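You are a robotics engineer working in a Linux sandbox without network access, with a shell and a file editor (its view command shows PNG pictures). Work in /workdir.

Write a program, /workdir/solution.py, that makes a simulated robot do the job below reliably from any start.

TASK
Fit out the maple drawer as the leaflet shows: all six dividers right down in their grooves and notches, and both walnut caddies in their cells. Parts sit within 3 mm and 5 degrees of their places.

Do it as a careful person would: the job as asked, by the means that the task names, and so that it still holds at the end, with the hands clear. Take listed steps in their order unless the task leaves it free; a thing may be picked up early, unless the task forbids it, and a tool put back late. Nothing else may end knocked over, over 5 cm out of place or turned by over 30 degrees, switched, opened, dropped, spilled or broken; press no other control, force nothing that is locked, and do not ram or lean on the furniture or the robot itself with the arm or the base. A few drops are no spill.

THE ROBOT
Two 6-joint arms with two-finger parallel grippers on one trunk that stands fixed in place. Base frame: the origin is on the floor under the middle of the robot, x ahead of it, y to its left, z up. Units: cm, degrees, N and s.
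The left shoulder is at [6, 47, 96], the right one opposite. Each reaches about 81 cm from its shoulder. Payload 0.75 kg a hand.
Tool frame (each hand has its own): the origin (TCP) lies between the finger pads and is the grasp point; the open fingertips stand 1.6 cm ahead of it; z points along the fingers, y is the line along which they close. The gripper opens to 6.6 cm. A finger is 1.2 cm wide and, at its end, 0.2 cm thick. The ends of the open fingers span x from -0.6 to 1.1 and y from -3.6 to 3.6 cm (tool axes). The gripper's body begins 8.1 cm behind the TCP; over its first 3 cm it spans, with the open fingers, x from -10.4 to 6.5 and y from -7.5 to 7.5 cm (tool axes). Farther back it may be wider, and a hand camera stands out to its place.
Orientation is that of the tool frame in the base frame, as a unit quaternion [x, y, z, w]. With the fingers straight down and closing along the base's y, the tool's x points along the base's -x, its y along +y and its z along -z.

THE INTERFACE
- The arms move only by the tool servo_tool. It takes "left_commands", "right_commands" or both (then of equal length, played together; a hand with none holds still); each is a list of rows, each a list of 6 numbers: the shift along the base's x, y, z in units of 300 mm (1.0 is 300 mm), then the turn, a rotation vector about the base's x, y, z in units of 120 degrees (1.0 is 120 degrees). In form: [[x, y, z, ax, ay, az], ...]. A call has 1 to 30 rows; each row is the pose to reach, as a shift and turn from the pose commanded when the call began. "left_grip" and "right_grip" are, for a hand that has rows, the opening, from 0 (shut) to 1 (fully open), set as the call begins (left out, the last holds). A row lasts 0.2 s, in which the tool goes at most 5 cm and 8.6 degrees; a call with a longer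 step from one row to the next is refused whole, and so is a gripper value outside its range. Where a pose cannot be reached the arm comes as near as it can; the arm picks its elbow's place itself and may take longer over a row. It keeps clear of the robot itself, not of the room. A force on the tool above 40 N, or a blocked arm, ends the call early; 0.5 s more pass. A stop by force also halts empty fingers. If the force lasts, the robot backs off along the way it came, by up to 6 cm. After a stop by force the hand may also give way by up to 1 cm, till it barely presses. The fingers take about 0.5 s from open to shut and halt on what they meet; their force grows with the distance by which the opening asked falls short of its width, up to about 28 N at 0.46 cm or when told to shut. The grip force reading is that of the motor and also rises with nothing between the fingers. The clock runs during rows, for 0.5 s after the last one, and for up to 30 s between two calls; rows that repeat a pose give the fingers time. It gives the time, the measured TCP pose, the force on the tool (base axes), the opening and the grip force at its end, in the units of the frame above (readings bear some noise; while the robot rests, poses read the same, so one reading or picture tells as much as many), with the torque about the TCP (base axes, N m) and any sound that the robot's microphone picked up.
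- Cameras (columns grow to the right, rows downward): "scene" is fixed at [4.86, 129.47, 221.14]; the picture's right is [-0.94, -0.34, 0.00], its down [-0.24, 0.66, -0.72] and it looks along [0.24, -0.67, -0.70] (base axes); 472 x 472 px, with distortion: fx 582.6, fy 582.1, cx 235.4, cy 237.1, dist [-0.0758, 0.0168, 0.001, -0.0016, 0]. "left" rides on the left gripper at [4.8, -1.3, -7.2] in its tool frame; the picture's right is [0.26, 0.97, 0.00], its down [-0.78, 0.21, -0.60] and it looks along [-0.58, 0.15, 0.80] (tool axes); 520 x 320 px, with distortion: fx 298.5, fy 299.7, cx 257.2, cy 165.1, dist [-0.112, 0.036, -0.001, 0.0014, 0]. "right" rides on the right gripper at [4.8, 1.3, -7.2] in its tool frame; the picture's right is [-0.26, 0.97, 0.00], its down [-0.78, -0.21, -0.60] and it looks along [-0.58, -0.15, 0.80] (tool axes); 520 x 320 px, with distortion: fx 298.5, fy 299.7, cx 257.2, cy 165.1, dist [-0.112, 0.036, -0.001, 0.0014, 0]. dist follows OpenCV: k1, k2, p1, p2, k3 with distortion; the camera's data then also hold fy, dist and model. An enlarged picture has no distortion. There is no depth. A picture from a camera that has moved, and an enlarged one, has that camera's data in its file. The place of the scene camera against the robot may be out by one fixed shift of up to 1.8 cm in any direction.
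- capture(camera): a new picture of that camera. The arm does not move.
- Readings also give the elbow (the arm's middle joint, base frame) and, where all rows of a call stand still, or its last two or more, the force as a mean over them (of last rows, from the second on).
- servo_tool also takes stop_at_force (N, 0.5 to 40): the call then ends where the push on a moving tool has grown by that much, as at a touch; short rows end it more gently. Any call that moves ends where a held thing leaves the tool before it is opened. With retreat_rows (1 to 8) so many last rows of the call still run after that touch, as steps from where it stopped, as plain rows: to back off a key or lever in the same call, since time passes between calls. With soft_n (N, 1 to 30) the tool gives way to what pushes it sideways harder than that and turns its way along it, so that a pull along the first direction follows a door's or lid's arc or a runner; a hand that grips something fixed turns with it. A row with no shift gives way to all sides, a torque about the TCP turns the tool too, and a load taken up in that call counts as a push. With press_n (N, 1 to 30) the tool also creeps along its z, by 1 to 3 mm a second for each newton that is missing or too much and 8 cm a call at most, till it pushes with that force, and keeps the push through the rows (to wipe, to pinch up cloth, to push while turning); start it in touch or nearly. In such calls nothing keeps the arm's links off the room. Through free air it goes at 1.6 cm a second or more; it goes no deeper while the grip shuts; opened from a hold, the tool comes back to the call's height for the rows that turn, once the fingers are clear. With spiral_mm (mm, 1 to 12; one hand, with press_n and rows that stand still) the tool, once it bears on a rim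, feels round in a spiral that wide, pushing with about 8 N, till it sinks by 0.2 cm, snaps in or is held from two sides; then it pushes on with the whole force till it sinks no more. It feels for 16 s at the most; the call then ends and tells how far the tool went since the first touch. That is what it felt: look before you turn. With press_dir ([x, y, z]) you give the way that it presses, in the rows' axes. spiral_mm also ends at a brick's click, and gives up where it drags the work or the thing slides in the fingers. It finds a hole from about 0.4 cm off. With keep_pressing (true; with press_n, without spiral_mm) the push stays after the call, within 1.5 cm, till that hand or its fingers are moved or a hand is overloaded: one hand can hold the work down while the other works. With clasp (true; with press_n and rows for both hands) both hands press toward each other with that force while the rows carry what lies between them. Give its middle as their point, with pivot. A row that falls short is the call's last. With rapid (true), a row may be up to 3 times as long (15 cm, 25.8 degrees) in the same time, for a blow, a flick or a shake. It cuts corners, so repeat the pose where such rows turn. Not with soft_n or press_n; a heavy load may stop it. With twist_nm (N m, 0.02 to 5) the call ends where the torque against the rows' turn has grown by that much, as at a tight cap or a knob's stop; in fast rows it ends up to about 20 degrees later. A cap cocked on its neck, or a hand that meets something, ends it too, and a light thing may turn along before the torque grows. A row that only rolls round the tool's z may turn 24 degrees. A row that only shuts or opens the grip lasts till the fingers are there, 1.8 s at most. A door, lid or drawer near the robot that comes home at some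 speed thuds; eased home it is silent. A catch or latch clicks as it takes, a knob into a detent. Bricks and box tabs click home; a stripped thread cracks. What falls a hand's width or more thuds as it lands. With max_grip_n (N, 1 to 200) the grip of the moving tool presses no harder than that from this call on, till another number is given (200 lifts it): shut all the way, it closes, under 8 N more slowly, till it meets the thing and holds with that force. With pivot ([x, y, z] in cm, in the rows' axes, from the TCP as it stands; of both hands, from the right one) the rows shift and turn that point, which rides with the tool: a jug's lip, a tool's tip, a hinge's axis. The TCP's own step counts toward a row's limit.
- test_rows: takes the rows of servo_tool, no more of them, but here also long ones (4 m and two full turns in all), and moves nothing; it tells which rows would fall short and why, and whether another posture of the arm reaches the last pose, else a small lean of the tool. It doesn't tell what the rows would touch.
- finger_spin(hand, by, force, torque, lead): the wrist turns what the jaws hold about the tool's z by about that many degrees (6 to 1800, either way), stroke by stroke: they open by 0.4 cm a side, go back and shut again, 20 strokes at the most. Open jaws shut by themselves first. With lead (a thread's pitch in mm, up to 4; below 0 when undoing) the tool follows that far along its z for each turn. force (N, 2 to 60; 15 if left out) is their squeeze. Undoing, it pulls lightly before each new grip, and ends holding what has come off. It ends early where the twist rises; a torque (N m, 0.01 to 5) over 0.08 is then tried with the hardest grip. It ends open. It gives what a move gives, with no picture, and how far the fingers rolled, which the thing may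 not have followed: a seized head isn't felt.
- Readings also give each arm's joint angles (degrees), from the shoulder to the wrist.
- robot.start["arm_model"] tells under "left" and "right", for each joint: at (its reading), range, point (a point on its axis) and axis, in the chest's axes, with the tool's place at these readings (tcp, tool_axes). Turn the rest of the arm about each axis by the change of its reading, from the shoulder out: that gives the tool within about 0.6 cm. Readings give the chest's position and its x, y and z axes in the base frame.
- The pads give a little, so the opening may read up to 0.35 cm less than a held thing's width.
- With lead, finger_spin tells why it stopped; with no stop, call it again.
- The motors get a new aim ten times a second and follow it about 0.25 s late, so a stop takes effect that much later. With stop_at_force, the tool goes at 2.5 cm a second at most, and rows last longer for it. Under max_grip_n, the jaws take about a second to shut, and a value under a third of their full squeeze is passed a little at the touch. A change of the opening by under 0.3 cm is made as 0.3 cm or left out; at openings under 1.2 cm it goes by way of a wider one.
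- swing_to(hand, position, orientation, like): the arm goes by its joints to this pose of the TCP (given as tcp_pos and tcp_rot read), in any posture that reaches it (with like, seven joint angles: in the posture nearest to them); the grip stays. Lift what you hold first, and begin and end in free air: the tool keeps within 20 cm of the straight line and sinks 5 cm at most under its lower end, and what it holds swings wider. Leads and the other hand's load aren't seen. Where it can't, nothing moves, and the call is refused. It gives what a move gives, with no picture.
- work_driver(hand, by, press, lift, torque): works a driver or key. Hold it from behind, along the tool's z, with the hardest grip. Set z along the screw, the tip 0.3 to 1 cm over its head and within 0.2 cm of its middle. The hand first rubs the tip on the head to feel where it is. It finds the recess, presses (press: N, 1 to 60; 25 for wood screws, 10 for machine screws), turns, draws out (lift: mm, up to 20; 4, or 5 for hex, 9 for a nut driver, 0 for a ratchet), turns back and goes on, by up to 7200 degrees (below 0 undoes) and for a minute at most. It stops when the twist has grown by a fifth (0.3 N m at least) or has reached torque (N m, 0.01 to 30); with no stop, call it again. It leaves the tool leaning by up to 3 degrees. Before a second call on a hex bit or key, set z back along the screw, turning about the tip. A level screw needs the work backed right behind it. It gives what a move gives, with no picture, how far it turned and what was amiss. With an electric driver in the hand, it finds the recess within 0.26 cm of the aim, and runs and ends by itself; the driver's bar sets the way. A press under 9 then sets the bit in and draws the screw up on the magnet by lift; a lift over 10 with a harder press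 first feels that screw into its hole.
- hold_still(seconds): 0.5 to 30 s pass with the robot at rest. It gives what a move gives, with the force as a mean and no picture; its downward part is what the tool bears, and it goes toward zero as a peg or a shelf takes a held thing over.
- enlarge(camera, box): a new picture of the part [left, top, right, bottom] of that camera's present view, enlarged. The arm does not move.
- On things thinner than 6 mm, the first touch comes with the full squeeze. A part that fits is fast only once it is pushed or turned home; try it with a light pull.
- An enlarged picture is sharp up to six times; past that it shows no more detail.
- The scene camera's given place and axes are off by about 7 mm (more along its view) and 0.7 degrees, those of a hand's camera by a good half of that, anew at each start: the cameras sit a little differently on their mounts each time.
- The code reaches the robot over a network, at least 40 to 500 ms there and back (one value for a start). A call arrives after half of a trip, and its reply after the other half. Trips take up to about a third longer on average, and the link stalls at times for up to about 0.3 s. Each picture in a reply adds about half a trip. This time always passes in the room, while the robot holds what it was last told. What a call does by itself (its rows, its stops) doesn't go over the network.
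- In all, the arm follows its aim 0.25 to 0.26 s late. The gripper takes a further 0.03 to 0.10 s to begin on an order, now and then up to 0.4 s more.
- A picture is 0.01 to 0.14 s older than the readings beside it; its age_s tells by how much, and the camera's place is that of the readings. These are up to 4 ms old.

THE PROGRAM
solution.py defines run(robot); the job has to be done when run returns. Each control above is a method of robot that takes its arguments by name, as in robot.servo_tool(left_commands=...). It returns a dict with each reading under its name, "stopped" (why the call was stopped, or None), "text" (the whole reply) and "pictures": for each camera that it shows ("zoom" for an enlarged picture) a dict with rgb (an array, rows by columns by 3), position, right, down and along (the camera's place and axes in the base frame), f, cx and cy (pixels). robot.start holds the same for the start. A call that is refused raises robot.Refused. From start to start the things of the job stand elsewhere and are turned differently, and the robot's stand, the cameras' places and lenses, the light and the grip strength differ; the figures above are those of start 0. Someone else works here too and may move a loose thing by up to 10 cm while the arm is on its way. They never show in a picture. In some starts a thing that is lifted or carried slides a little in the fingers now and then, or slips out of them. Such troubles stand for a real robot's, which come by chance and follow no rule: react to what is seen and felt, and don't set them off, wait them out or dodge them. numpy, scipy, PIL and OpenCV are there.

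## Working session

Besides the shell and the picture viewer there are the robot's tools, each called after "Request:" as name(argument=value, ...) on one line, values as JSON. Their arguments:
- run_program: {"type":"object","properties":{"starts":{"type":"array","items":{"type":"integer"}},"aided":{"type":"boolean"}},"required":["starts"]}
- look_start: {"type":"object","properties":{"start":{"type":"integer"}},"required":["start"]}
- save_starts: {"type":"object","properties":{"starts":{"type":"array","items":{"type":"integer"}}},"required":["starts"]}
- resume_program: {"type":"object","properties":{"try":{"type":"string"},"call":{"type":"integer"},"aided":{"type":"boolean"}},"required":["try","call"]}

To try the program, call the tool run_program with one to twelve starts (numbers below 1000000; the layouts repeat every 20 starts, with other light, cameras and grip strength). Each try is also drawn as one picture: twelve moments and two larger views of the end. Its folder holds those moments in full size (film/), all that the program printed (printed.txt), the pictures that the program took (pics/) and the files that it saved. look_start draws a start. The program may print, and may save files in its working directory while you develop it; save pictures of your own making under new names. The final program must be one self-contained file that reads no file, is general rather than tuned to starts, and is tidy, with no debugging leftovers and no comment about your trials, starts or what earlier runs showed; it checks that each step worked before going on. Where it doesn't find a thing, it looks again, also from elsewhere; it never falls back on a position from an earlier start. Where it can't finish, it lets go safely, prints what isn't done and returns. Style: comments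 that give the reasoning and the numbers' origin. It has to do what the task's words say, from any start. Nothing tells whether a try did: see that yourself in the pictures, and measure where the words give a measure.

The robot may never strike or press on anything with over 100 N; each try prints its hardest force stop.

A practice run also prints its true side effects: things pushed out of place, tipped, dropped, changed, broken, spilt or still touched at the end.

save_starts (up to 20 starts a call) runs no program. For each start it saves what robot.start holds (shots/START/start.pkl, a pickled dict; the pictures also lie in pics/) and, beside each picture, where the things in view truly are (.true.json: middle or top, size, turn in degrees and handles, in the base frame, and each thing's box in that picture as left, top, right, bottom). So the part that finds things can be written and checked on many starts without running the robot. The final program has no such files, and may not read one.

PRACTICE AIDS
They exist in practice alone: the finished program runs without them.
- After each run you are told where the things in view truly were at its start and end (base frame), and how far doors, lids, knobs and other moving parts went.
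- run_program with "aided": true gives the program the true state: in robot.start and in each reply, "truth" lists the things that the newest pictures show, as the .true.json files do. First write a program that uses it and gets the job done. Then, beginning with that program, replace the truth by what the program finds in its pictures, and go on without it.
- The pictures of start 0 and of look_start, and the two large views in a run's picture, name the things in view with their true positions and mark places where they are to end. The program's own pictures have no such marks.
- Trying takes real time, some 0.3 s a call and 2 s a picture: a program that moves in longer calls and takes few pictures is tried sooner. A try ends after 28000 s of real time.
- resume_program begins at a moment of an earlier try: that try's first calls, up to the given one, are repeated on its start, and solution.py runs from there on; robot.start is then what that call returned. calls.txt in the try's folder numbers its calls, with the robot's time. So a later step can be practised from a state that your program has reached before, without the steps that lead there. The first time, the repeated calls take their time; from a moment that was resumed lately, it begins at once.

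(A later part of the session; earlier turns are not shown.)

Request:
run_program(starts=[21,47,57,6,11,17,22,24,28,29,30,33], aided=true)

```text
start 21: the program ran to its end; ended at 876 s after 587 calls; force stops 0; side effects: none; picture: runs/019_start21/film.png
truly, at the start (base frame, cm): four-notch divider middle [41.5, 21.0, 77.7], turned 0.0 degrees; long two-notch divider middle [41.5, 26.5, 77.7], turned 0.0 degrees; cross divider middle [41.5, -24.0, 77.7], turned 0.0 degrees; short divider middle [41.5, -35.0, 77.7], turned 0.0 degrees; walnut caddy middle [33.3, 36.6, 78.0], turned 150.0 degrees; cross divider middle [41.5, -29.5, 77.7], turned 0.0 degrees; short divider middle [41.5, -40.5, 77.7], turned 0.0 degrees; walnut caddy middle [57.2, 36.0, 78.0], turned -149.0 degrees; maple drawer middle [41.5, -1.5, 78.4], turned -90.0 degrees; drawer kit board middle [41.5, -1.5, 75.2], turned -90.0 degrees; drawer leaflet middle [76.2, -0.2, 87.3], turned -72.0 degrees
truly, at the end (base frame, cm): four-notch divider middle [37.4, -1.5, 78.3], turned -90.0 degrees; long two-notch divider middle [47.5, -1.6, 78.3], turned 90.0 degrees; cross divider middle [41.5, 3.5, 78.3], turned 0.0 degrees; short divider middle [33.9, 8.6, 78.3], turned 0.0 degrees; walnut caddy middle [50.7, 8.8, 78.6], turned 90.0 degrees; cross divider middle [41.5, -6.7, 78.3], turned 0.0 degrees; short divider middle [33.9, -11.7, 78.3], turned 0.0 degrees; walnut caddy middle [51.0, -11.8, 78.6], turned 90.0 degrees; purple t-shirt middle [58.7, -60.8, 78.4], its own corners (two of the hem, then the upper outer ends) [[59.5, -70.2, 74.3], [56.9, -59.8, 74.2], [71.6, -68.9, 75.2], [52.8, -67.7, 74.1]], the middle of its top edge [61.9, -49.8, 74.5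], 12% lying open; polishing cloth middle [59.9, 52.5, 76.6], its own corners [[65.7, 60.1, 74.4], [61.5, 50.5, 74.2], [50.4, 59.9, 74.4], [70.0, 47.7, 75.1]], 21% lying open
Trying again: the caddy is held another way round.
Trying again: the caddy is not seen in the fingers.
The drawer is fitted out.
real 1313 cpu 118 calls 587

start 47: the program ran to its end; ended at 1317 s after 651 calls; force stops 0; side effects: none; picture: runs/019_start47/film.png
truly, at the start (base frame, cm): four-notch divider middle [41.5, 31.0, 77.7], turned 0.0 degrees; long two-notch divider middle [41.5, 36.5, 77.7], turned 0.0 degrees; cross divider middle [41.5, -14.0, 77.7], turned 0.0 degrees; short divider middle [41.5, -25.0, 77.7], turned 0.0 degrees; walnut caddy middle [34.8, 53.2, 77.9], turned 75.0 degrees; cross divider middle [41.5, -19.5, 77.7], turned 0.0 degrees; short divider middle [41.5, -30.5, 77.7], turned 0.0 degrees; walnut caddy middle [49.5, 48.6, 78.0], turned 16.0 degrees; maple drawer middle [41.5, 8.5, 78.4], turned -90.0 degrees; drawer kit board middle [41.5, 8.5, 75.2], turned -90.0 degrees; polishing cloth middle [59.9, 62.5, 76.6], its own corners [[65.7, 70.1, 74.4], [61.5, 60.5, 74.2], [50.4, 69.9, 74.4], [70.0, 57.7, 75.1]], 21% lying open
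truly, at the end (base frame, cm): four-notch divider middle [37.4, 8.5, 78.3], turned -90.0 degrees; long two-notch divider middle [47.5, 8.5, 78.3], turned -90.0 degrees; cross divider middle [41.5, 13.6, 78.3], turned 0.0 degrees; short divider middle [33.9, 18.7, 78.3], turned 0.0 degrees; walnut caddy middle [50.9, 18.8, 78.6], turned -90.0 degrees; cross divider middle [41.5, 3.4, 78.3], turned 0.0 degrees; short divider middle [33.9, -1.7, 78.3], turned 0.0 degrees; walnut caddy middle [50.9, -1.9, 78.6], turned -90.0 degrees; purple t-shirt middle [58.7, -50.8, 78.4], its own corners (two of the hem, then the upper outer ends) [[59.5, -60.2, 74.3], [56.9, -49.8, 74.2], [71.6, -58.9, 75.2], [52.8, -57.7, 74.1]], the middle of its top edge [61.9, -39.8, 74.5], 12% lying open; polishing cloth middle [59.9, 62.5, 76.6], its own corners [[65.7, 70.1, 74.4], [61.5, 60.5, 74.2], [50.4, 69.9, 74.4], [70.0, 57.7, 75.1]], 21% lying open
Trying again: the caddy has left the fingers.
The drawer is fitted out.
real 1834 cpu 180 calls 651

start 57: the program ran to its end; ended at 831 s after 538 calls; force stops 0; side effects: none; picture: runs/019_start57/film.png
truly, at the start (base frame, cm): four-notch divider middle [41.5, 36.0, 77.7], turned 0.0 degrees; long two-notch divider middle [41.5, 41.5, 77.7], turned 0.0 degrees; cross divider middle [41.5, -9.0, 77.7], turned 0.0 degrees; short divider middle [41.5, -20.0, 77.7], turned 0.0 degrees; walnut caddy middle [37.1, 57.4, 78.0], turned -34.0 degrees; cross divider middle [41.5, -14.5, 77.7], turned 0.0 degrees; short divider middle [41.5, -25.5, 77.7], turned 0.0 degrees; walnut caddy middle [53.1, 52.4, 78.0], turned -96.0 degrees; maple drawer middle [41.5, 13.5, 78.4], turned -90.0 degrees; drawer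 kit board middle [41.5, 13.5, 75.2], turned -90.0 degrees; drawer leaflet middle [71.8, 22.0, 87.3], turned -82.0 degrees
truly, at the end (base frame, cm): four-notch divider middle [37.5, 13.5, 78.3], turned -90.0 degrees; long two-notch divider middle [47.6, 13.5, 78.3], turned -90.0 degrees; cross divider middle [41.6, 18.6, 78.3], turned 0.0 degrees; short divider middle [34.0, 23.7, 78.3], turned 0.0 degrees; walnut caddy middle [50.9, 23.7, 78.6], turned -90.0 degrees; cross divider middle [41.5, 8.4, 78.3], turned 0.0 degrees; short divider middle [34.0, 3.3, 78.3], turned 0.0 degrees; walnut caddy middle [50.9, 3.1, 78.6], turned 90.0 degrees; purple t-shirt middle [58.7, -45.8, 78.4], its own corners (two of the hem, then the upper outer ends) [[59.5, -55.2, 74.3], [56.9, -44.8, 74.2], [71.6, -53.9, 75.2], [52.8, -52.7, 74.1]], the middle of its top edge [61.9, -34.8, 74.5], 12% lying open
Trying again: the short divider has left the fingers.
The drawer is fitted out.
real 1226 cpu 94 calls 538

start 6: the program ran to its end; ended at 880 s after 574 calls; force stops 0; side effects: none; picture: runs/019_start6/film.png
truly, at the start (base frame, cm): four-notch divider middle [36.5, 36.0, 77.7], turned 0.0 degrees; long two-notch divider middle [36.5, 41.5, 77.7], turned 0.0 degrees; cross divider middle [36.5, -9.0, 77.7], turned 0.0 degrees; short divider middle [36.5, -20.0, 77.7], turned 0.0 degrees; walnut caddy middle [30.1, 49.4, 78.0], turned 45.0 degrees; cross divider middle [36.5, -14.5, 77.7], turned 0.0 degrees; short divider middle [36.5, -25.5, 77.7], turned 0.0 degrees; walnut caddy middle [44.2, 54.5, 78.0], turned -80.0 degrees; maple drawer middle [36.5, 13.5, 78.4], turned -90.0 degrees; drawer kit board middle [36.5, 13.5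, 75.2], turned -90.0 degrees; drawer leaflet middle [68.9, 8.3, 87.3], turned -97.0 degrees
truly, at the end (base frame, cm): four-notch divider middle [32.4, 13.4, 78.3], turned -90.0 degrees; long two-notch divider middle [42.6, 13.5, 78.3], turned -90.0 degrees; cross divider middle [36.5, 18.5, 78.3], turned 0.0 degrees; short divider middle [29.0, 23.6, 78.3], turned 0.0 degrees; walnut caddy middle [46.0, 23.8, 78.6], turned -90.0 degrees; cross divider middle [36.5, 8.3, 78.3], turned 0.0 degrees; short divider middle [28.9, 3.2, 78.3], turned 0.0 degrees; walnut caddy middle [45.8, 3.1, 78.6], turned 90.0 degrees; purple t-shirt middle [53.7, -45.8, 78.4], its own corners (two of the hem, then the upper outer ends) [[54.5, -55.2, 74.3], [51.9, -44.8, 74.2], [66.6, -53.9, 75.2], [47.8, -52.7, 74.1]], the middle of its top edge [56.9, -34.8, 74.5], 12% lying open; polishing cloth middle [54.9, 67.5, 76.6], its own corners [[60.7, 75.1, 74.4], [56.5, 65.5, 74.2], [45.4, 74.9, 74.4], [65.0, 62.7, 75.1]], 21% lying open; maple drawer middle [36.5, 13.5, 78.4], turned -90.0 degrees
Trying again: the caddy is held another way round.
Trying again: the caddy is not where it was.
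Trying again: the caddy is held another way round.
The drawer is fitted out.
real 1336 cpu 110 calls 574

start 11: the program ran to its end; ended at 1914 s after 869 calls; force stops 0; side effects: none; picture: runs/019_start11/film.png
truly, at the start (base frame, cm): four-notch divider middle [36.5, 16.0, 77.7], turned 0.0 degrees; long two-notch divider middle [36.5, 21.5, 77.7], turned 0.0 degrees; cross divider middle [36.5, -29.0, 77.7], turned 0.0 degrees; short divider middle [36.5, -40.0, 77.7], turned 0.0 degrees; walnut caddy middle [30.2, 33.9, 78.0], turned -71.0 degrees; cross divider middle [36.5, -34.5, 77.7], turned 0.0 degrees; short divider middle [36.5, -45.5, 77.7], turned 0.0 degrees; walnut caddy middle [41.9, 33.4, 78.0], turned 142.0 degrees; maple drawer middle [36.5, -6.5, 78.4], turned -90.0 degrees; drawer kit board middle [36.5, -6.5, 75.2], turned -90.0 degrees; drawer leaflet middle [70.1, -22.1, 87.3], turned -104.0 degrees
truly, at the end (base frame, cm): four-notch divider middle [32.4, -6.5, 78.3], turned -90.0 degrees; long two-notch divider middle [42.6, -6.5, 78.3], turned 90.0 degrees; cross divider middle [36.6, -1.4, 78.3], turned 0.0 degrees; short divider middle [29.0, 3.6, 78.3], turned 0.0 degrees; walnut caddy middle [45.8, 3.9, 78.6], turned -90.0 degrees; cross divider middle [36.5, -11.6, 78.3], turned 0.0 degrees; short divider middle [29.0, -16.7, 78.3], turned 0.0 degrees; walnut caddy middle [45.9, -16.9, 78.6], turned -90.0 degrees; polishing cloth middle [54.9, 47.5, 76.6], its own corners [[60.7, 55.1, 74.4], [56.5, 45.5, 74.2], [45.4, 54.9, 74.4], [65.0, 42.7, 75.1]], 21% lying open; purple t-shirt middle [53.7, -65.8, 78.4], its own corners (two of the hem, then the upper outer ends) [[54.5, -75.2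, 74.3], [51.9, -64.8, 74.2], [66.6, -73.9, 75.2], [47.8, -72.7, 74.1]], the middle of its top edge [56.9, -54.8, 74.5], 12% lying open
Trying again: the short divider has left the fingers.
Trying again: the short divider has left the fingers.
Trying again: the caddy is held another way round.
Trying again: the caddy is not where it was.
Trying again: the caddy is held another way round.
Trying again: the caddy is held another way round.
Trying again: the caddy is not where it was.
Trying again: the caddy is held another way round.
Trying again: the caddy is held another way round.
Trying again: the caddy is not where it was.
Trying again: the caddy is held another way round.
Trying again: the caddy is held another way round.
Trying again: the caddy is not where it was.
Trying again: the caddy is held another way round.
The drawer is fitted out.
real 2602 cpu 280 calls 869

start 17: the program ran to its end; ended at 903 s after 496 calls; force stops 0; side effects: none; picture: runs/019_start17/film.png
truly, at the start (base frame, cm): four-notch divider middle [41.5, 36.0, 77.7], turned 0.0 degrees; long two-notch divider middle [41.5, 41.5, 77.7], turned 0.0 degrees; cross divider middle [41.5, -9.0, 77.7], turned 0.0 degrees; short divider middle [41.5, -20.0, 77.7], turned 0.0 degrees; walnut caddy middle [37.1, 57.4, 78.0], turned -34.0 degrees; cross divider middle [41.5, -14.5, 77.7], turned 0.0 degrees; short divider middle [41.5, -25.5, 77.7], turned 0.0 degrees; walnut caddy middle [53.1, 52.4, 78.0], turned -96.0 degrees; maple drawer middle [41.5, 13.5, 78.4], turned -90.0 degrees; drawer kit board middle [41.5, 13.5, 75.2], turned -90.0 degrees
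truly, at the end (base frame, cm): four-notch divider middle [37.4, 13.5, 78.3], turned -90.0 degrees; long two-notch divider middle [47.6, 13.5, 78.3], turned -90.0 degrees; cross divider middle [41.5, 18.6, 78.3], turned 0.0 degrees; short divider middle [33.9, 23.7, 78.3], turned 0.0 degrees; walnut caddy middle [50.8, 23.9, 78.6], turned -90.0 degrees; cross divider middle [41.5, 8.4, 78.3], turned 0.0 degrees; short divider middle [33.9, 3.4, 78.3], turned 0.0 degrees; walnut caddy middle [50.9, 3.2, 78.6], turned 90.0 degrees; purple t-shirt middle [58.7, -45.8, 78.4], its own corners (two of the hem, then the upper outer ends) [[59.5, -55.2, 74.3], [56.9, -44.8, 74.2], [71.6, -53.9, 75.2], [52.8, -52.7, 74.1]], the middle of its top edge [61.9, -34.8, 74.5], 12% lying open
The drawer is fitted out.
real 1278 cpu 88 calls 496

start 22: the program ran to its end; ended at 1013 s after 624 calls; force stops 0; side effects: none; picture: runs/019_start22/film.png
truly, at the start (base frame, cm): four-notch divider middle [36.5, 31.0, 77.7], turned 0.0 degrees; long two-notch divider middle [36.5, 36.5, 77.7], turned 0.0 degrees; cross divider middle [36.5, -14.0, 77.7], turned 0.0 degrees; short divider middle [36.5, -25.0, 77.7], turned 0.0 degrees; walnut caddy middle [29.0, 50.1, 78.0], turned 70.0 degrees; cross divider middle [36.5, -19.5, 77.7], turned 0.0 degrees; short divider middle [36.5, -30.5, 77.7], turned 0.0 degrees; walnut caddy middle [41.0, 44.8, 78.0], turned 60.0 degrees; maple drawer middle [36.5, 8.5, 78.4], turned -90.0 degrees; drawer kit board middle [36.5, 8.5, 75.2], turned -90.0 degrees; drawer leaflet middle [69.5, 15.9, 87.3], turned -80.0 degrees
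truly, at the end (base frame, cm): four-notch divider middle [32.5, 8.5, 78.3], turned -90.0 degrees; long two-notch divider middle [42.7, 8.4, 78.3], turned -90.0 degrees; cross divider middle [36.6, 13.5, 78.3], turned 0.0 degrees; short divider middle [29.0, 18.6, 78.3], turned 0.0 degrees; walnut caddy middle [45.8, 18.7, 78.6], turned 90.0 degrees; cross divider middle [36.6, 3.3, 78.3], turned 0.0 degrees; short divider middle [29.0, -1.8, 78.3], turned 0.0 degrees; walnut caddy middle [46.0, -2.0, 78.6], turned -90.0 degrees; purple t-shirt middle [53.7, -50.8, 78.4], its own corners (two of the hem, then the upper outer ends) [[54.5, -60.2, 74.3], [51.9, -49.8, 74.2], [66.6, -58.9, 75.2], [47.8, -57.7, 74.1]], the middle of its top edge [56.9, -39.8, 74.5], 12% lying open; polishing cloth middle [54.9, 62.5, 76.6], its own corners [[60.7, 70.1, 74.4], [56.5, 60.5, 74.2], [45.4, 69.9, 74.4], [65.0, 57.7, 75.1]], 21% lying open
Trying again: the caddy is not where it was.
The drawer is fitted out.
real 1469 cpu 111 calls 624

start 24: the program ran to its end; ended at 834 s after 543 calls; force stops 0; side effects: none; picture: runs/019_start24/film.png
truly, at the start (base frame, cm): four-notch divider middle [36.5, 21.0, 77.7], turned 0.0 degrees; long two-notch divider middle [36.5, 26.5, 77.7], turned 0.0 degrees; cross divider middle [36.5, -24.0, 77.7], turned 0.0 degrees; short divider middle [36.5, -35.0, 77.7], turned 0.0 degrees; walnut caddy middle [39.0, 34.2, 78.0], turned -43.0 degrees; cross divider middle [36.5, -29.5, 77.7], turned 0.0 degrees; short divider middle [36.5, -40.5, 77.7], turned 0.0 degrees; walnut caddy middle [50.7, 34.8, 78.0], turned 121.0 degrees; maple drawer middle [36.5, -1.5, 78.4], turned -90.0 degrees; drawer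 kit board middle [36.5, -1.5, 75.2], turned -90.0 degrees; polishing cloth middle [54.9, 52.5, 76.6], its own corners [[60.7, 60.1, 74.4], [56.5, 50.5, 74.2], [45.4, 59.9, 74.4], [65.0, 47.7, 75.1]], 21% lying open
truly, at the end (base frame, cm): four-notch divider middle [32.4, -1.5, 78.3], turned -90.0 degrees; long two-notch divider middle [42.6, -1.5, 78.3], turned 90.0 degrees; cross divider middle [36.5, 3.6, 78.3], turned 0.0 degrees; short divider middle [28.9, 8.7, 78.3], turned 0.0 degrees; walnut caddy middle [45.9, 8.8, 78.6], turned -90.0 degrees; cross divider middle [36.5, -6.6, 78.3], turned 0.0 degrees; short divider middle [29.0, -11.6, 78.3], turned 0.0 degrees; walnut caddy middle [45.7, -11.8, 78.6], turned -90.0 degrees; purple t-shirt middle [53.7, -60.8, 78.4], its own corners (two of the hem, then the upper outer ends) [[54.5, -70.2, 74.3], [51.9, -59.8, 74.2], [66.6, -68.9, 75.2], [47.8, -67.7, 74.1]], the middle of its top edge [56.9, -49.8, 74.5], 12% lying open; polishing cloth middle [54.9, 52.5, 76.6], its own corners [[60.7, 60.1, 74.4], [56.5, 50.5, 74.2], [45.4, 59.9, 74.4], [65.0, 47.7, 75.1]], 21% lying open
Trying again: the caddy has left the fingers.
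Trying again: the caddy has left the fingers.
The drawer is fitted out.
real 1186 cpu 106 calls 543

start 28: the program ran to its end; ended at 985 s after 599 calls; force stops 0; side effects: none; picture: runs/019_start28/film.png
truly, at the start (base frame, cm): four-notch divider middle [36.5, 26.0, 77.7], turned 0.0 degrees; long two-notch divider middle [36.5, 31.5, 77.7], turned 0.0 degrees; cross divider middle [36.5, -19.0, 77.7], turned 0.0 degrees; short divider middle [36.5, -30.0, 77.7], turned 0.0 degrees; walnut caddy middle [30.3, 44.2, 78.0], turned -125.0 degrees; cross divider middle [36.5, -24.5, 77.7], turned 0.0 degrees; short divider middle [36.5, -35.5, 77.7], turned 0.0 degrees; walnut caddy middle [47.0, 39.8, 78.0], turned -5.0 degrees; maple drawer middle [36.5, 3.5, 78.4], turned -90.0 degrees; drawer kit board middle [36.5, 3.5, 75.2], turned -90.0 degrees; drawer leaflet middle [70.4, -8.3, 87.3], turned -104.0 degrees; polishing cloth middle [54.9, 57.5, 76.6], its own corners [[60.7, 65.1, 74.4], [56.5, 55.5, 74.2], [45.4, 64.9, 74.4], [65.0, 52.7, 75.1]], 21% lying open
truly, at the end (base frame, cm): four-notch divider middle [32.4, 3.5, 78.3], turned -90.0 degrees; long two-notch divider middle [42.6, 3.5, 78.3], turned -90.0 degrees; cross divider middle [36.5, 8.6, 78.3], turned 0.0 degrees; short divider middle [29.0, 13.7, 78.3], turned 0.0 degrees; walnut caddy middle [45.8, 13.9, 78.6], turned -90.0 degrees; cross divider middle [36.5, -1.6, 78.3], turned 0.0 degrees; short divider middle [28.9, -6.6, 78.3], turned 0.0 degrees; walnut caddy middle [45.9, -6.9, 78.6], turned -90.0 degrees; purple t-shirt middle [53.7, -55.8, 78.4], its own corners (two of the hem, then the upper outer ends) [[54.5, -65.2, 74.3], [51.9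, -54.8, 74.2], [66.6, -63.9, 75.2], [47.8, -62.7, 74.1]], the middle of its top edge [56.9, -44.8, 74.5], 12% lying open; polishing cloth middle [54.9, 57.5, 76.6], its own corners [[60.7, 65.1, 74.4], [56.5, 55.5, 74.2], [45.4, 64.9, 74.4], [65.0, 52.7, 75.1]], 21% lying open
Trying again: the caddy is held another way round.
Trying again: the caddy is held another way round.
Trying again: the caddy is held another way round.
Trying again: the caddy is held another way round.
The drawer is fitted out.
real 1411 cpu 137 calls 599

start 29: the program ran to its end; ended at 819 s after 543 calls; force stops 0; side effects: none; picture: runs/019_start29/film.png
truly, at the start (base frame, cm): four-notch divider middle [41.5, 21.0, 77.7], turned 0.0 degrees; long two-notch divider middle [41.5, 26.5, 77.7], turned 0.0 degrees; cross divider middle [41.5, -24.0, 77.7], turned 0.0 degrees; short divider middle [41.5, -35.0, 77.7], turned 0.0 degrees; walnut caddy middle [31.9, 41.4, 78.0], turned -105.0 degrees; cross divider middle [41.5, -29.5, 77.7], turned 0.0 degrees; short divider middle [41.5, -40.5, 77.7], turned 0.0 degrees; walnut caddy middle [49.6, 39.9, 78.0], turned 95.0 degrees; maple drawer middle [41.5, -1.5, 78.4], turned -90.0 degrees; drawer kit board middle [41.5, -1.5, 75.2], turned -90.0 degrees
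truly, at the end (base frame, cm): four-notch divider middle [37.4, -1.5, 78.3], turned -90.0 degrees; long two-notch divider middle [47.6, -1.5, 78.3], turned 90.0 degrees; cross divider middle [41.5, 3.6, 78.3], turned 0.0 degrees; short divider middle [33.9, 8.7, 78.3], turned 0.0 degrees; walnut caddy middle [50.9, 8.9, 78.6], turned 90.0 degrees; cross divider middle [41.5, -6.6, 78.3], turned 0.0 degrees; short divider middle [33.9, -11.6, 78.3], turned 0.0 degrees; walnut caddy middle [50.8, -11.9, 78.6], turned -90.0 degrees; purple t-shirt middle [58.7, -60.8, 78.4], its own corners (two of the hem, then the upper outer ends) [[59.5, -70.2, 74.3], [56.9, -59.8, 74.2], [71.6, -68.9, 75.2], [52.8, -67.7, 74.1]], the middle of its top edge [61.9, -49.8, 74.5], 12% lying open; polishing cloth middle [59.9, 52.5, 76.6], its own corners [[65.7, 60.1, 74.4], [61.5, 50.5, 74.2], [50.4, 59.9, 74.4], [70.0, 47.7, 75.1]], 21% lying open
The drawer is fitted out.
real 1201 cpu 97 calls 543

start 30: the program ran to its end; ended at 1078 s after 617 calls; force stops 0; side effects: none; picture: runs/019_start30/film.png
truly, at the start (base frame, cm): four-notch divider middle [36.5, 26.0, 77.7], turned 0.0 degrees; long two-notch divider middle [36.5, 31.5, 77.7], turned 0.0 degrees; cross divider middle [36.5, -19.0, 77.7], turned 0.0 degrees; short divider middle [36.5, -30.0, 77.7], turned 0.0 degrees; walnut caddy middle [28.5, 47.3, 78.0], turned -74.0 degrees; cross divider middle [36.5, -24.5, 77.7], turned 0.0 degrees; short divider middle [36.5, -35.5, 77.7], turned 0.0 degrees; walnut caddy middle [49.5, 42.6, 78.0], turned -117.0 degrees; maple drawer middle [36.5, 3.5, 78.4], turned -90.0 degrees; drawer kit board middle [36.5, 3.5, 75.2], turned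 -90.0 degrees; drawer leaflet middle [69.9, -7.1, 87.3], turned -99.0 degrees
truly, at the end (base frame, cm): four-notch divider middle [32.4, 3.5, 78.3], turned -90.0 degrees; long two-notch divider middle [42.6, 3.5, 78.3], turned -90.0 degrees; cross divider middle [36.5, 8.6, 78.3], turned 0.0 degrees; short divider middle [28.9, 13.7, 78.3], turned 0.0 degrees; walnut caddy middle [45.8, 14.0, 78.6], turned -91.0 degrees; cross divider middle [36.5, -1.6, 78.3], turned 0.0 degrees; short divider middle [29.0, -6.7, 78.3], turned 0.0 degrees; walnut caddy middle [45.9, -6.9, 78.6], turned 90.0 degrees; purple t-shirt middle [53.7, -55.8, 78.4], its own corners (two of the hem, then the upper outer ends) [[54.5, -65.2, 74.3], [51.9, -54.8, 74.2], [66.6, -63.9, 75.2], [47.8, -62.7, 74.1]], the middle of its top edge [56.9, -44.8, 74.5], 12% lying open; polishing cloth middle [54.9, 57.5, 76.6], its own corners [[60.7, 65.1, 74.4], [56.5, 55.5, 74.2], [45.4, 64.9, 74.4], [65.0, 52.7, 75.1]], 21% lying open
Trying again: the caddy is not where it was.
Trying again: the caddy has left the fingers.
The drawer is fitted out.
real 1550 cpu 137 calls 617

start 33: the program ran to its end; ended at 996 s after 538 calls; force stops 0; side effects: none; picture: runs/019_start33/film.png
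truly, at the start (base frame, cm): four-notch divider middle [36.5, 36.0, 77.7], turned 0.0 degrees; long two-notch divider middle [36.5, 41.5, 77.7], turned 0.0 degrees; cross divider middle [36.5, -9.0, 77.7], turned 0.0 degrees; short divider middle [36.5, -20.0, 77.7], turned 0.0 degrees; walnut caddy middle [31.0, 55.0, 78.0], turned 160.0 degrees; cross divider middle [36.5, -14.5, 77.7], turned 0.0 degrees; short divider middle [36.5, -25.5, 77.7], turned 0.0 degrees; walnut caddy middle [50.4, 51.8, 78.0], turned 28.0 degrees; maple drawer middle [36.5, 13.5, 78.4], turned -90.0 degrees; drawer kit board middle [36.5, 13.5, 75.2], turned -90.0 degrees; drawer leaflet middle [64.1, 15.1, 87.3], turned -91.0 degrees
truly, at the end (base frame, cm): four-notch divider middle [32.4, 13.5, 78.3], turned -90.0 degrees; long two-notch divider middle [42.6, 13.6, 78.3], turned -90.0 degrees; cross divider middle [36.5, 18.6, 78.3], turned 0.0 degrees; short divider middle [28.9, 23.8, 78.3], turned 0.0 degrees; walnut caddy middle [45.9, 23.8, 78.6], turned 90.0 degrees; cross divider middle [36.5, 8.4, 78.3], turned 0.0 degrees; short divider middle [28.9, 3.4, 78.3], turned 0.0 degrees; walnut caddy middle [45.8, 3.1, 78.6], turned 90.0 degrees; purple t-shirt middle [53.7, -45.8, 78.4], its own corners (two of the hem, then the upper outer ends) [[54.5, -55.2, 74.3], [51.9, -44.8, 74.2], [66.6, -53.9, 75.2], [47.8, -52.7, 74.1]], the middle of its top edge [56.9, -34.8, 74.5], 12% lying open; polishing cloth middle [54.9, 67.5, 76.6], its own corners [[60.7, 75.1, 74.4], [56.5, 65.5, 74.2], [45.4, 74.9, 74.4], [65.0, 62.7, 75.1]], 21% lying open
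The drawer is fitted out.
real 1360 cpu 83 calls 538
```

```bash
cd /workdir; ls runs/019_start11 | grep -v '^v[0-9]' ; for s in 21 6 11 28; do echo == $s; grep -v '^  look\|^   colour\|^@' runs/019_start$s/dbg.txt | sed -n '/checkpoint 6/,$p' | cut -c1-220; done
```

```text
calls.txt
dbg.txt
film
film.png
lag.pkl
log.pkl
looks.pkl
pics
printed.txt
rec_3.pkl
rec_4.pkl
solution.py
state_0.pkl
state_1.pkl
state_2.pkl
state_3.pkl
state_4.pkl
state_5.pkl
state_6.pkl
state_7.pkl
== 21
checkpoint 6 at call 436
caddy cost 6.3 left [0.4 0.  4.6] [ 0.  0. -1.] 0.8 [-4.1  5.1  5.6] 436
   opening 0.68 [ 0.41  0.04  0.07  0.03 -0.02 -0.06]
   flips [ -78. -100.  -54.  -54.]
Trying again: the caddy is held another way round.
   flips [ -46.  -85. -106.  -55.]
Trying again: the caddy is not seen in the fingers.
   edges 94 3 of 3 [36.66  3.16 83.75] xyz [-0.21  0.25 61.24] [ 21. -27. -19.  92. -27.   3. -38.  94. -26.   1. -38.  91. -25.   2. -38.  91. -23.   3. -36.  93.  93.  92.  91.  79.]
   truth [37.6, 3.3, 83.6] 151.0 0 [80.8, 86.4] rec 3 drawer [40.5  -1.73 75.83]
caddy cost 0.3 right [0.39 0.   4.7 ] [ 0.26  0.   -0.97] 0.8 [  9.35 -10.35   0.6 ] 480
   opening 0.68 [ 0.14 -2.12 -0.5  -0.42  0.12  0.14]
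   flips [ 25. -48.  14. -99.]
   left at [ 1.27  0.71 -0.47 -0.    0.57  0.22]
checkpoint 7 at call 524
caddy cost 0.3 left [-0.36  0.    4.67] [ 0.17  0.   -0.98] 0.8 [ 9.35 10.35  0.6 ] 524
   opening 0.68 [ 2.48 -1.36  1.57 -0.08 -0.35  0.12]
   flips [ 50. -25.  31. -54.]
   left at [-2.05 -0.04 -0.36  0.04  0.83  0.29]
   review two-notch divider 3.0 [-0.3  -0.8   0.08  0.04  0.07  0.09]
   review four-notch divider 3.0 [ 0.03  0.04 -0.04  0.02 -0.03 -0.01]
   review cross divider 3.0 [ 0.02  0.03  0.04  0.26  0.06 -0.09]
   review cross divider 3.0 [ 0.11 -0.28  0.27 -0.19  0.01  0.  ]
   review short divider 3.0 [ 0.39 -0.11  0.3   0.14  0.05  0.02]
   review short divider 3.0 [ 0.25  0.39  0.18 -0.05  0.02  0.12]
   review caddy 2.0 [ 1.25  0.75 -0.5   0.08  0.62  0.27]
   review caddy 3.0 [-1.95  0.02 -0.4   0.06  0.7   0.29]
The drawer is fitted out.
real 1313 cpu 118 calls 587
== 6
checkpoint 6 at call 389
caddy cost 0.4 left [0.39 0.   4.53] [-0.17  0.   -0.98] 0.8 [  9.35 -10.35   0.6 ] 389
   opening 0.68 [ 0.2   0.49  0.62  0.09 -0.29  0.2 ]
   flips [ 39. -59.  27. -46.]
   left at [-0.4  -0.17 -0.16 -0.26 -0.24 -0.07]
checkpoint 7 at call 435
caddy cost 0.2 left [0.39 0.   4.53] [-0.17  0.   -0.98] 0.8 [ 9.35 10.35  0.6 ] 435
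   opening 0.68 [ 0.78 -0.31  1.32 -0.22 -0.45 -0.09]
   flips [ -73.  -70.  -62. -129.]
Trying again: the caddy is held another way round.
   flips [ -56. -138.  -90.  -76.]
caddy cost 6.6 right [-0.38  0.    4.74] [-0.34  0.   -0.94] 0.8 [-4.1 -5.1  5.6] 455
   rendezvous 7.182994619700361 4153 [34.29 25.39 95.11]
Trying again: the caddy is not where it was.
   flips [-35.  15.  39.  17.]
Trying again: the caddy is held another way round.
   flips [ 87. -39.  52. -91.]
caddy cost 0.0 right [ 0.    0.45 -0.1 ] [0. 0. 1.] 5.6 None 476
   rendezvous 6.915132515580782 4184 [38.35 14.59 99.81]
   opening 5.46 [-0.14 -0.46 -1.51 -0.07  0.37 -0.26]
   flips [ 13. -42.   0. -93.]
caddy cost 0.0 left [-0.4  0.   4.6] [ 0.  0. -1.] 0.8 [ 9.35 10.35  0.6 ] 494
   rendezvous 6.9828131632285935 2072 [35.65 20.19 95.28]
   opening 0.71 [ 1.71  0.92  0.14  0.29 -0.25  0.12]
   flips [ 32. -72. -10.  -8.]
   left at [ 1.03  0.26 -0.47  0.01  0.6  -0.04]
   review two-notch divider 3.0 [-0.03  0.15 -0.08 -0.06 -0.01 -0.12]
   review four-notch divider 3.0 [-0.16 -0.3  -0.08  0.01  0.   -0.03]
   review cross divider 3.0 [ 0.05 -0.46  0.12 -0.09  0.12 -0.04]
   review cross divider 3.0 [-0.36 -0.24  0.2  -0.13  0.01 -0.02]
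   review short divider 3.0 [ 0.37 -0.27  0.16  0.01  0.03 -0.04]
   review short divider 1.0 [-0.06 -0.29  0.13 -0.13  0.   -0.02]
   review caddy 3.0 [-0.7  -0.31 -0.27 -0.04  0.16 -0.11]
   review caddy 3.0 [ 1.07  0.28 -0.48  0.    0.55 -0.04]
The drawer is fitted out.
real 1336 cpu 110 calls 574
== 11
checkpoint 6 at call 463
caddy cost 6.1 left [-0.4   0.    4.63] [-0.09  0.   -1.  ] 0.8 [-4.1  5.1  5.6] 463
   opening 0.7 [ 1.5  -2.18  0.81 -0.2  -0.09  0.1 ]
   flips [ 18. -29.  -7. -45.]
   left at [ 0.08  0.81 -0.15  0.22 -0.04 -0.33]
caddy cost 0.0 right [0.4 0.  4.6] [ 0.  0. -1.] 0.8 [  9.35 -10.35   0.6 ] 496
   opening 0.7 [ 0.5   0.98  0.87  0.16 -0.11 -0.13]
   flips [ 36. -15.  17. -36.]
   left at [-0.08 -0.64 -0.35  0.09  0.32  0.18]
checkpoint 7 at call 544
caddy cost 0.4 left [0.39 0.   4.53] [-0.17  0.   -0.98] 0.8 [ 9.35 10.35  0.6 ] 544
   opening 0.7 [ 0.81 -0.69  1.29  0.05 -0.15 -0.01]
   flips [ 20. -82.  32. -34.]
Trying again: the caddy is held another way round.
   flips [ 38. -35.  12. -71.]
caddy cost 4.0 right [0.31 0.   4.86] [ 0.64  0.   -0.77] 0.8 [ 9.35 10.35  0.6 ] 564
   rendezvous 5.311506117405238 3004 [40.59 -9.9  91.66]
Trying again: the caddy is not where it was.
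   flips [-15.  12.  43. -80.]
Trying again: the caddy is held another way round.
   flips [   5. -156.  -42.   -5.]
caddy cost 0.2 right [ 0.    0.45 -0.1 ] [0. 0. 1.] 5.6 None 580
   rendezvous 7.0658744752436 2986 [ 40.8  -17.47  96.45]
   opening 5.46 [ 0.97  0.61  0.67 -0.04 -0.31 -0.25]
   flips [ 40. -28.  13. -29.]
caddy cost 0.3 left [-0.36  0.    4.67] [ 0.17  0.   -0.98] 0.8 [ 9.35 10.35  0.6 ] 600
   rendezvous 7.1242816534300015 3956 [ 40.49 -15.6   97.45]
   opening 0.7 [-0.99 -0.16 -0.83  0.1   0.27 -0.11]
   flips [ -2. -71.  14. -61.]
Trying again: the caddy is held another way round.
   flips [ 28. -65.  14. -63.]
caddy cost 4.1 right [-0.31  0.    4.86] [-0.64  0.   -0.77] 0.8 [ 9.35 10.35  0.6 ] 626
   rendezvous 5.821414685709251 2997 [ 32.37 -14.26  95.03]
Trying again: the caddy is not where it was.
   flips [ -7. -54.  33. -11.]
Trying again: the caddy is held another way round.
   flips [  40.  -11.   36. -122.]
caddy cost 0.2 right [ 0.    0.45 -0.1 ] [0. 0. 1.] 5.6 None 643
   rendezvous 7.4153438718419435 2976 [ 40.18 -11.79  97.14]
   opening 5.46 [-1.43  0.47 -0.04 -0.02 -0.21  0.12]
   flips [ 54.  -8.  14. -73.]
caddy cost 0.3 left [-0.36  0.    4.67] [ 0.17  0.   -0.98] 0.8 [ 9.35 10.35  0.6 ] 664
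   rendezvous 7.255780541354701 4052 [ 36.06 -14.89  98.33]
   opening 0.7 [ 0.55 -0.1   0.08  0.1   0.11 -0.11]
   flips [ 19.  12.  34. -67.]
Trying again: the caddy is held another way round.
   flips [ 42. -79.  33.   0.]
caddy cost 4.1 right [-0.31  0.    4.86] [-0.64  0.   -0.77] 0.8 [ 9.35 10.35  0.6 ] 691
   rendezvous 5.620306221553233 2940 [42.69  1.52 92.91]
Trying again: the caddy is not where it was.
   flips [ 15. -79.  53. -22.]
Trying again: the caddy is held another way round.
   flips [ 43. -37.   7. -94.]
caddy cost 0.2 right [ 0.    0.45 -0.1 ] [0. 0. 1.] 5.6 None 709
   rendezvous 7.4203374205968515 2947 [ 38.65 -14.75  93.88]
   opening 5.46 [ 0.74 -0.06 -0.69 -0.05  0.17 -0.34]
   flips [  49.  -35.   -8. -132.]
caddy cost 0.3 left [0.36 0.   4.67] [-0.17  0.   -0.98] 0.8 [ 9.35 10.35  0.6 ] 729
   rendezvous 7.290154965234326 4006 [ 36.77 -11.09  94.25]
   opening 0.7 [-0.69 -0.36  0.97  0.01 -0.16 -0.01]
   flips [ 12. -67.  19. -81.]
Trying again: the caddy is held another way round.
   flips [ 35. -67.  21. -74.]
caddy cost 4.2 right [0.31 0.   4.86] [ 0.64  0.   -0.77] 0.8 [ 9.35 10.35  0.6 ] 758
   rendezvous 5.326192125005109 2895 [ 38.47 -14.14  91.72]
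Trying again: the caddy is not where it was.
   flips [ 13.  -9.  54. -77.]
Trying again: the caddy is held another way round.
   flips [ 79. -90.  62.  -8.]
caddy cost 0.2 right [ 0.    0.45 -0.1 ] [0. 0. 1.] 5.6 None 776
   rendezvous 7.322832106624341 2983 [ 42.11 -18.17  96.63]
   opening 5.46 [ 1.48  0.23  0.87  0.23 -0.09  0.11]
   flips [ 91. -28.  47.   1.]
caddy cost 0.3 left [-0.36  0.    4.67] [ 0.17  0.   -0.98] 0.8 [ 9.35 10.35  0.6 ] 797
   rendezvous 7.222047874426059 4107 [31.   -7.65 97.44]
   opening 0.7 [-0.87 -0.86  0.3  -0.28  0.05 -0.43]
   flips [ 21.  11.  21. -24.]
   left at [-1.33  0.51 -0.4  -0.14  0.58 -0.01]
   review two-notch divider 3.0 [ 0.02 -0.39  0.5   0.02 -0.04  0.03]
   review four-notch divider 3.0 [-0.01  0.1   0.32 -0.04  0.34  0.  ]
   review cross divider 3.0 [ 0.13  0.07 -0.04  0.1   0.07  0.03]
   review cross divider 3.0 [-0.32 -0.01  0.2  -0.07 -0.   -0.03]
   review short divider 3.0 [ 0.36 -0.11  0.07  0.18  0.02  0.08]
   review short divider 3.0 [ 0.12  0.   -0.06 -0.07  0.04  0.04]
   review caddy 2.0 [-0.2  -0.64 -0.38  0.05  0.37  0.08]
   review caddy 2.0 [-1.24  0.58 -0.39 -0.1   0.47  0.02]
The drawer is fitted out.
real 2602 cpu 280 calls 869
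== 28
checkpoint 6 at call 387
caddy cost 6.2 left [-0.4   0.    4.63] [-0.09  0.   -1.  ] 0.8 [-4.1 -5.1  5.6] 387
   opening 0.69 [ 1.39  0.8  -0.02  0.2  -0.26 -0.24]
   flips [  4. -34.   5. -56.]
Trying again: the caddy is held another way round.
   flips [  4. -81.  14. -52.]
Trying again: the caddy is held another way round.
   flips [ -5. -44. -13. -60.]
caddy cost 18.0 right [ 0.    0.45 -0.1 ] [0. 0. 1.] 5.6 None 411
   rendezvous 7.75532964353066 3852 [30.63  3.42 99.56]
   opening 5.46 [-0.14  0.38 -0.28 -0.01  0.01  0.32]
   flips [-21. -28.  -8. -30.]
Trying again: the caddy is held another way round.
   flips [-24. -35.   5. -15.]
Trying again: the caddy is held another way round.
   flips [ 58. -32. -21. -53.]
caddy cost 6.1 left [-0.4   0.    4.63] [-0.09  0.   -1.  ] 0.8 [-4.1 -5.1  5.6] 438
   rendezvous 7.6673353996372136 3318 [31.53 -5.62 98.1 ]
   opening 0.69 [-1.59 -0.44 -0.85  0.21  0.13 -0.35]
   flips [  4. -39.  -2. -39.]
   left at [-0.45  1.82 -0.07 -0.01 -0.    0.36]
caddy cost 0.0 right [0.4  0.   4.63] [ 0.09  0.   -1.  ] 0.8 [  9.35 -10.35   0.6 ] 478
   opening 0.69 [-0.46 -1.54  1.23 -0.19  0.13  0.18]
   flips [ 32.  -8.  19. -61.]
   left at [-0.13 -0.36 -0.13 -0.16  0.71 -0.6 ]
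checkpoint 7 at call 536
caddy cost 0.1 left [0.4  0.   4.57] [-0.09  0.   -1.  ] 0.8 [ 9.35 10.35  0.6 ] 536
   opening 0.69 [ 1.74 -0.19  0.74 -0.22 -0.16  0.1 ]
   flips [ 11. -34.   0. -89.]
   left at [-0.31  0.39 -0.41 -0.06  0.29  0.36]
   review two-notch divider 3.0 [ 0.09  0.19 -0.17 -0.01 -0.04 -0.02]
   review four-notch divider 3.0 [ 0.13  0.13 -0.07 -0.02 -0.09 -0.03]
   review cross divider 3.0 [ 0.   -0.03 -0.09  0.15  0.04 -0.02]
   review cross divider 3.0 [-0.04  0.09  0.33  0.2   0.02 -0.08]
   review short divider 3.0 [ 0.32  0.17 -0.07  0.    0.03 -0.03]
   review short divider 2.0 [-0.31  0.05 -0.05 -0.1  -0.    0.06]
   review caddy 3.0 [-0.24 -0.37 -0.13 -0.15  0.73 -0.58]
   review caddy 3.0 [-0.32  0.4  -0.39 -0.05  0.28  0.32]
The drawer is fitted out.
real 1411 cpu 137 calls 599
```

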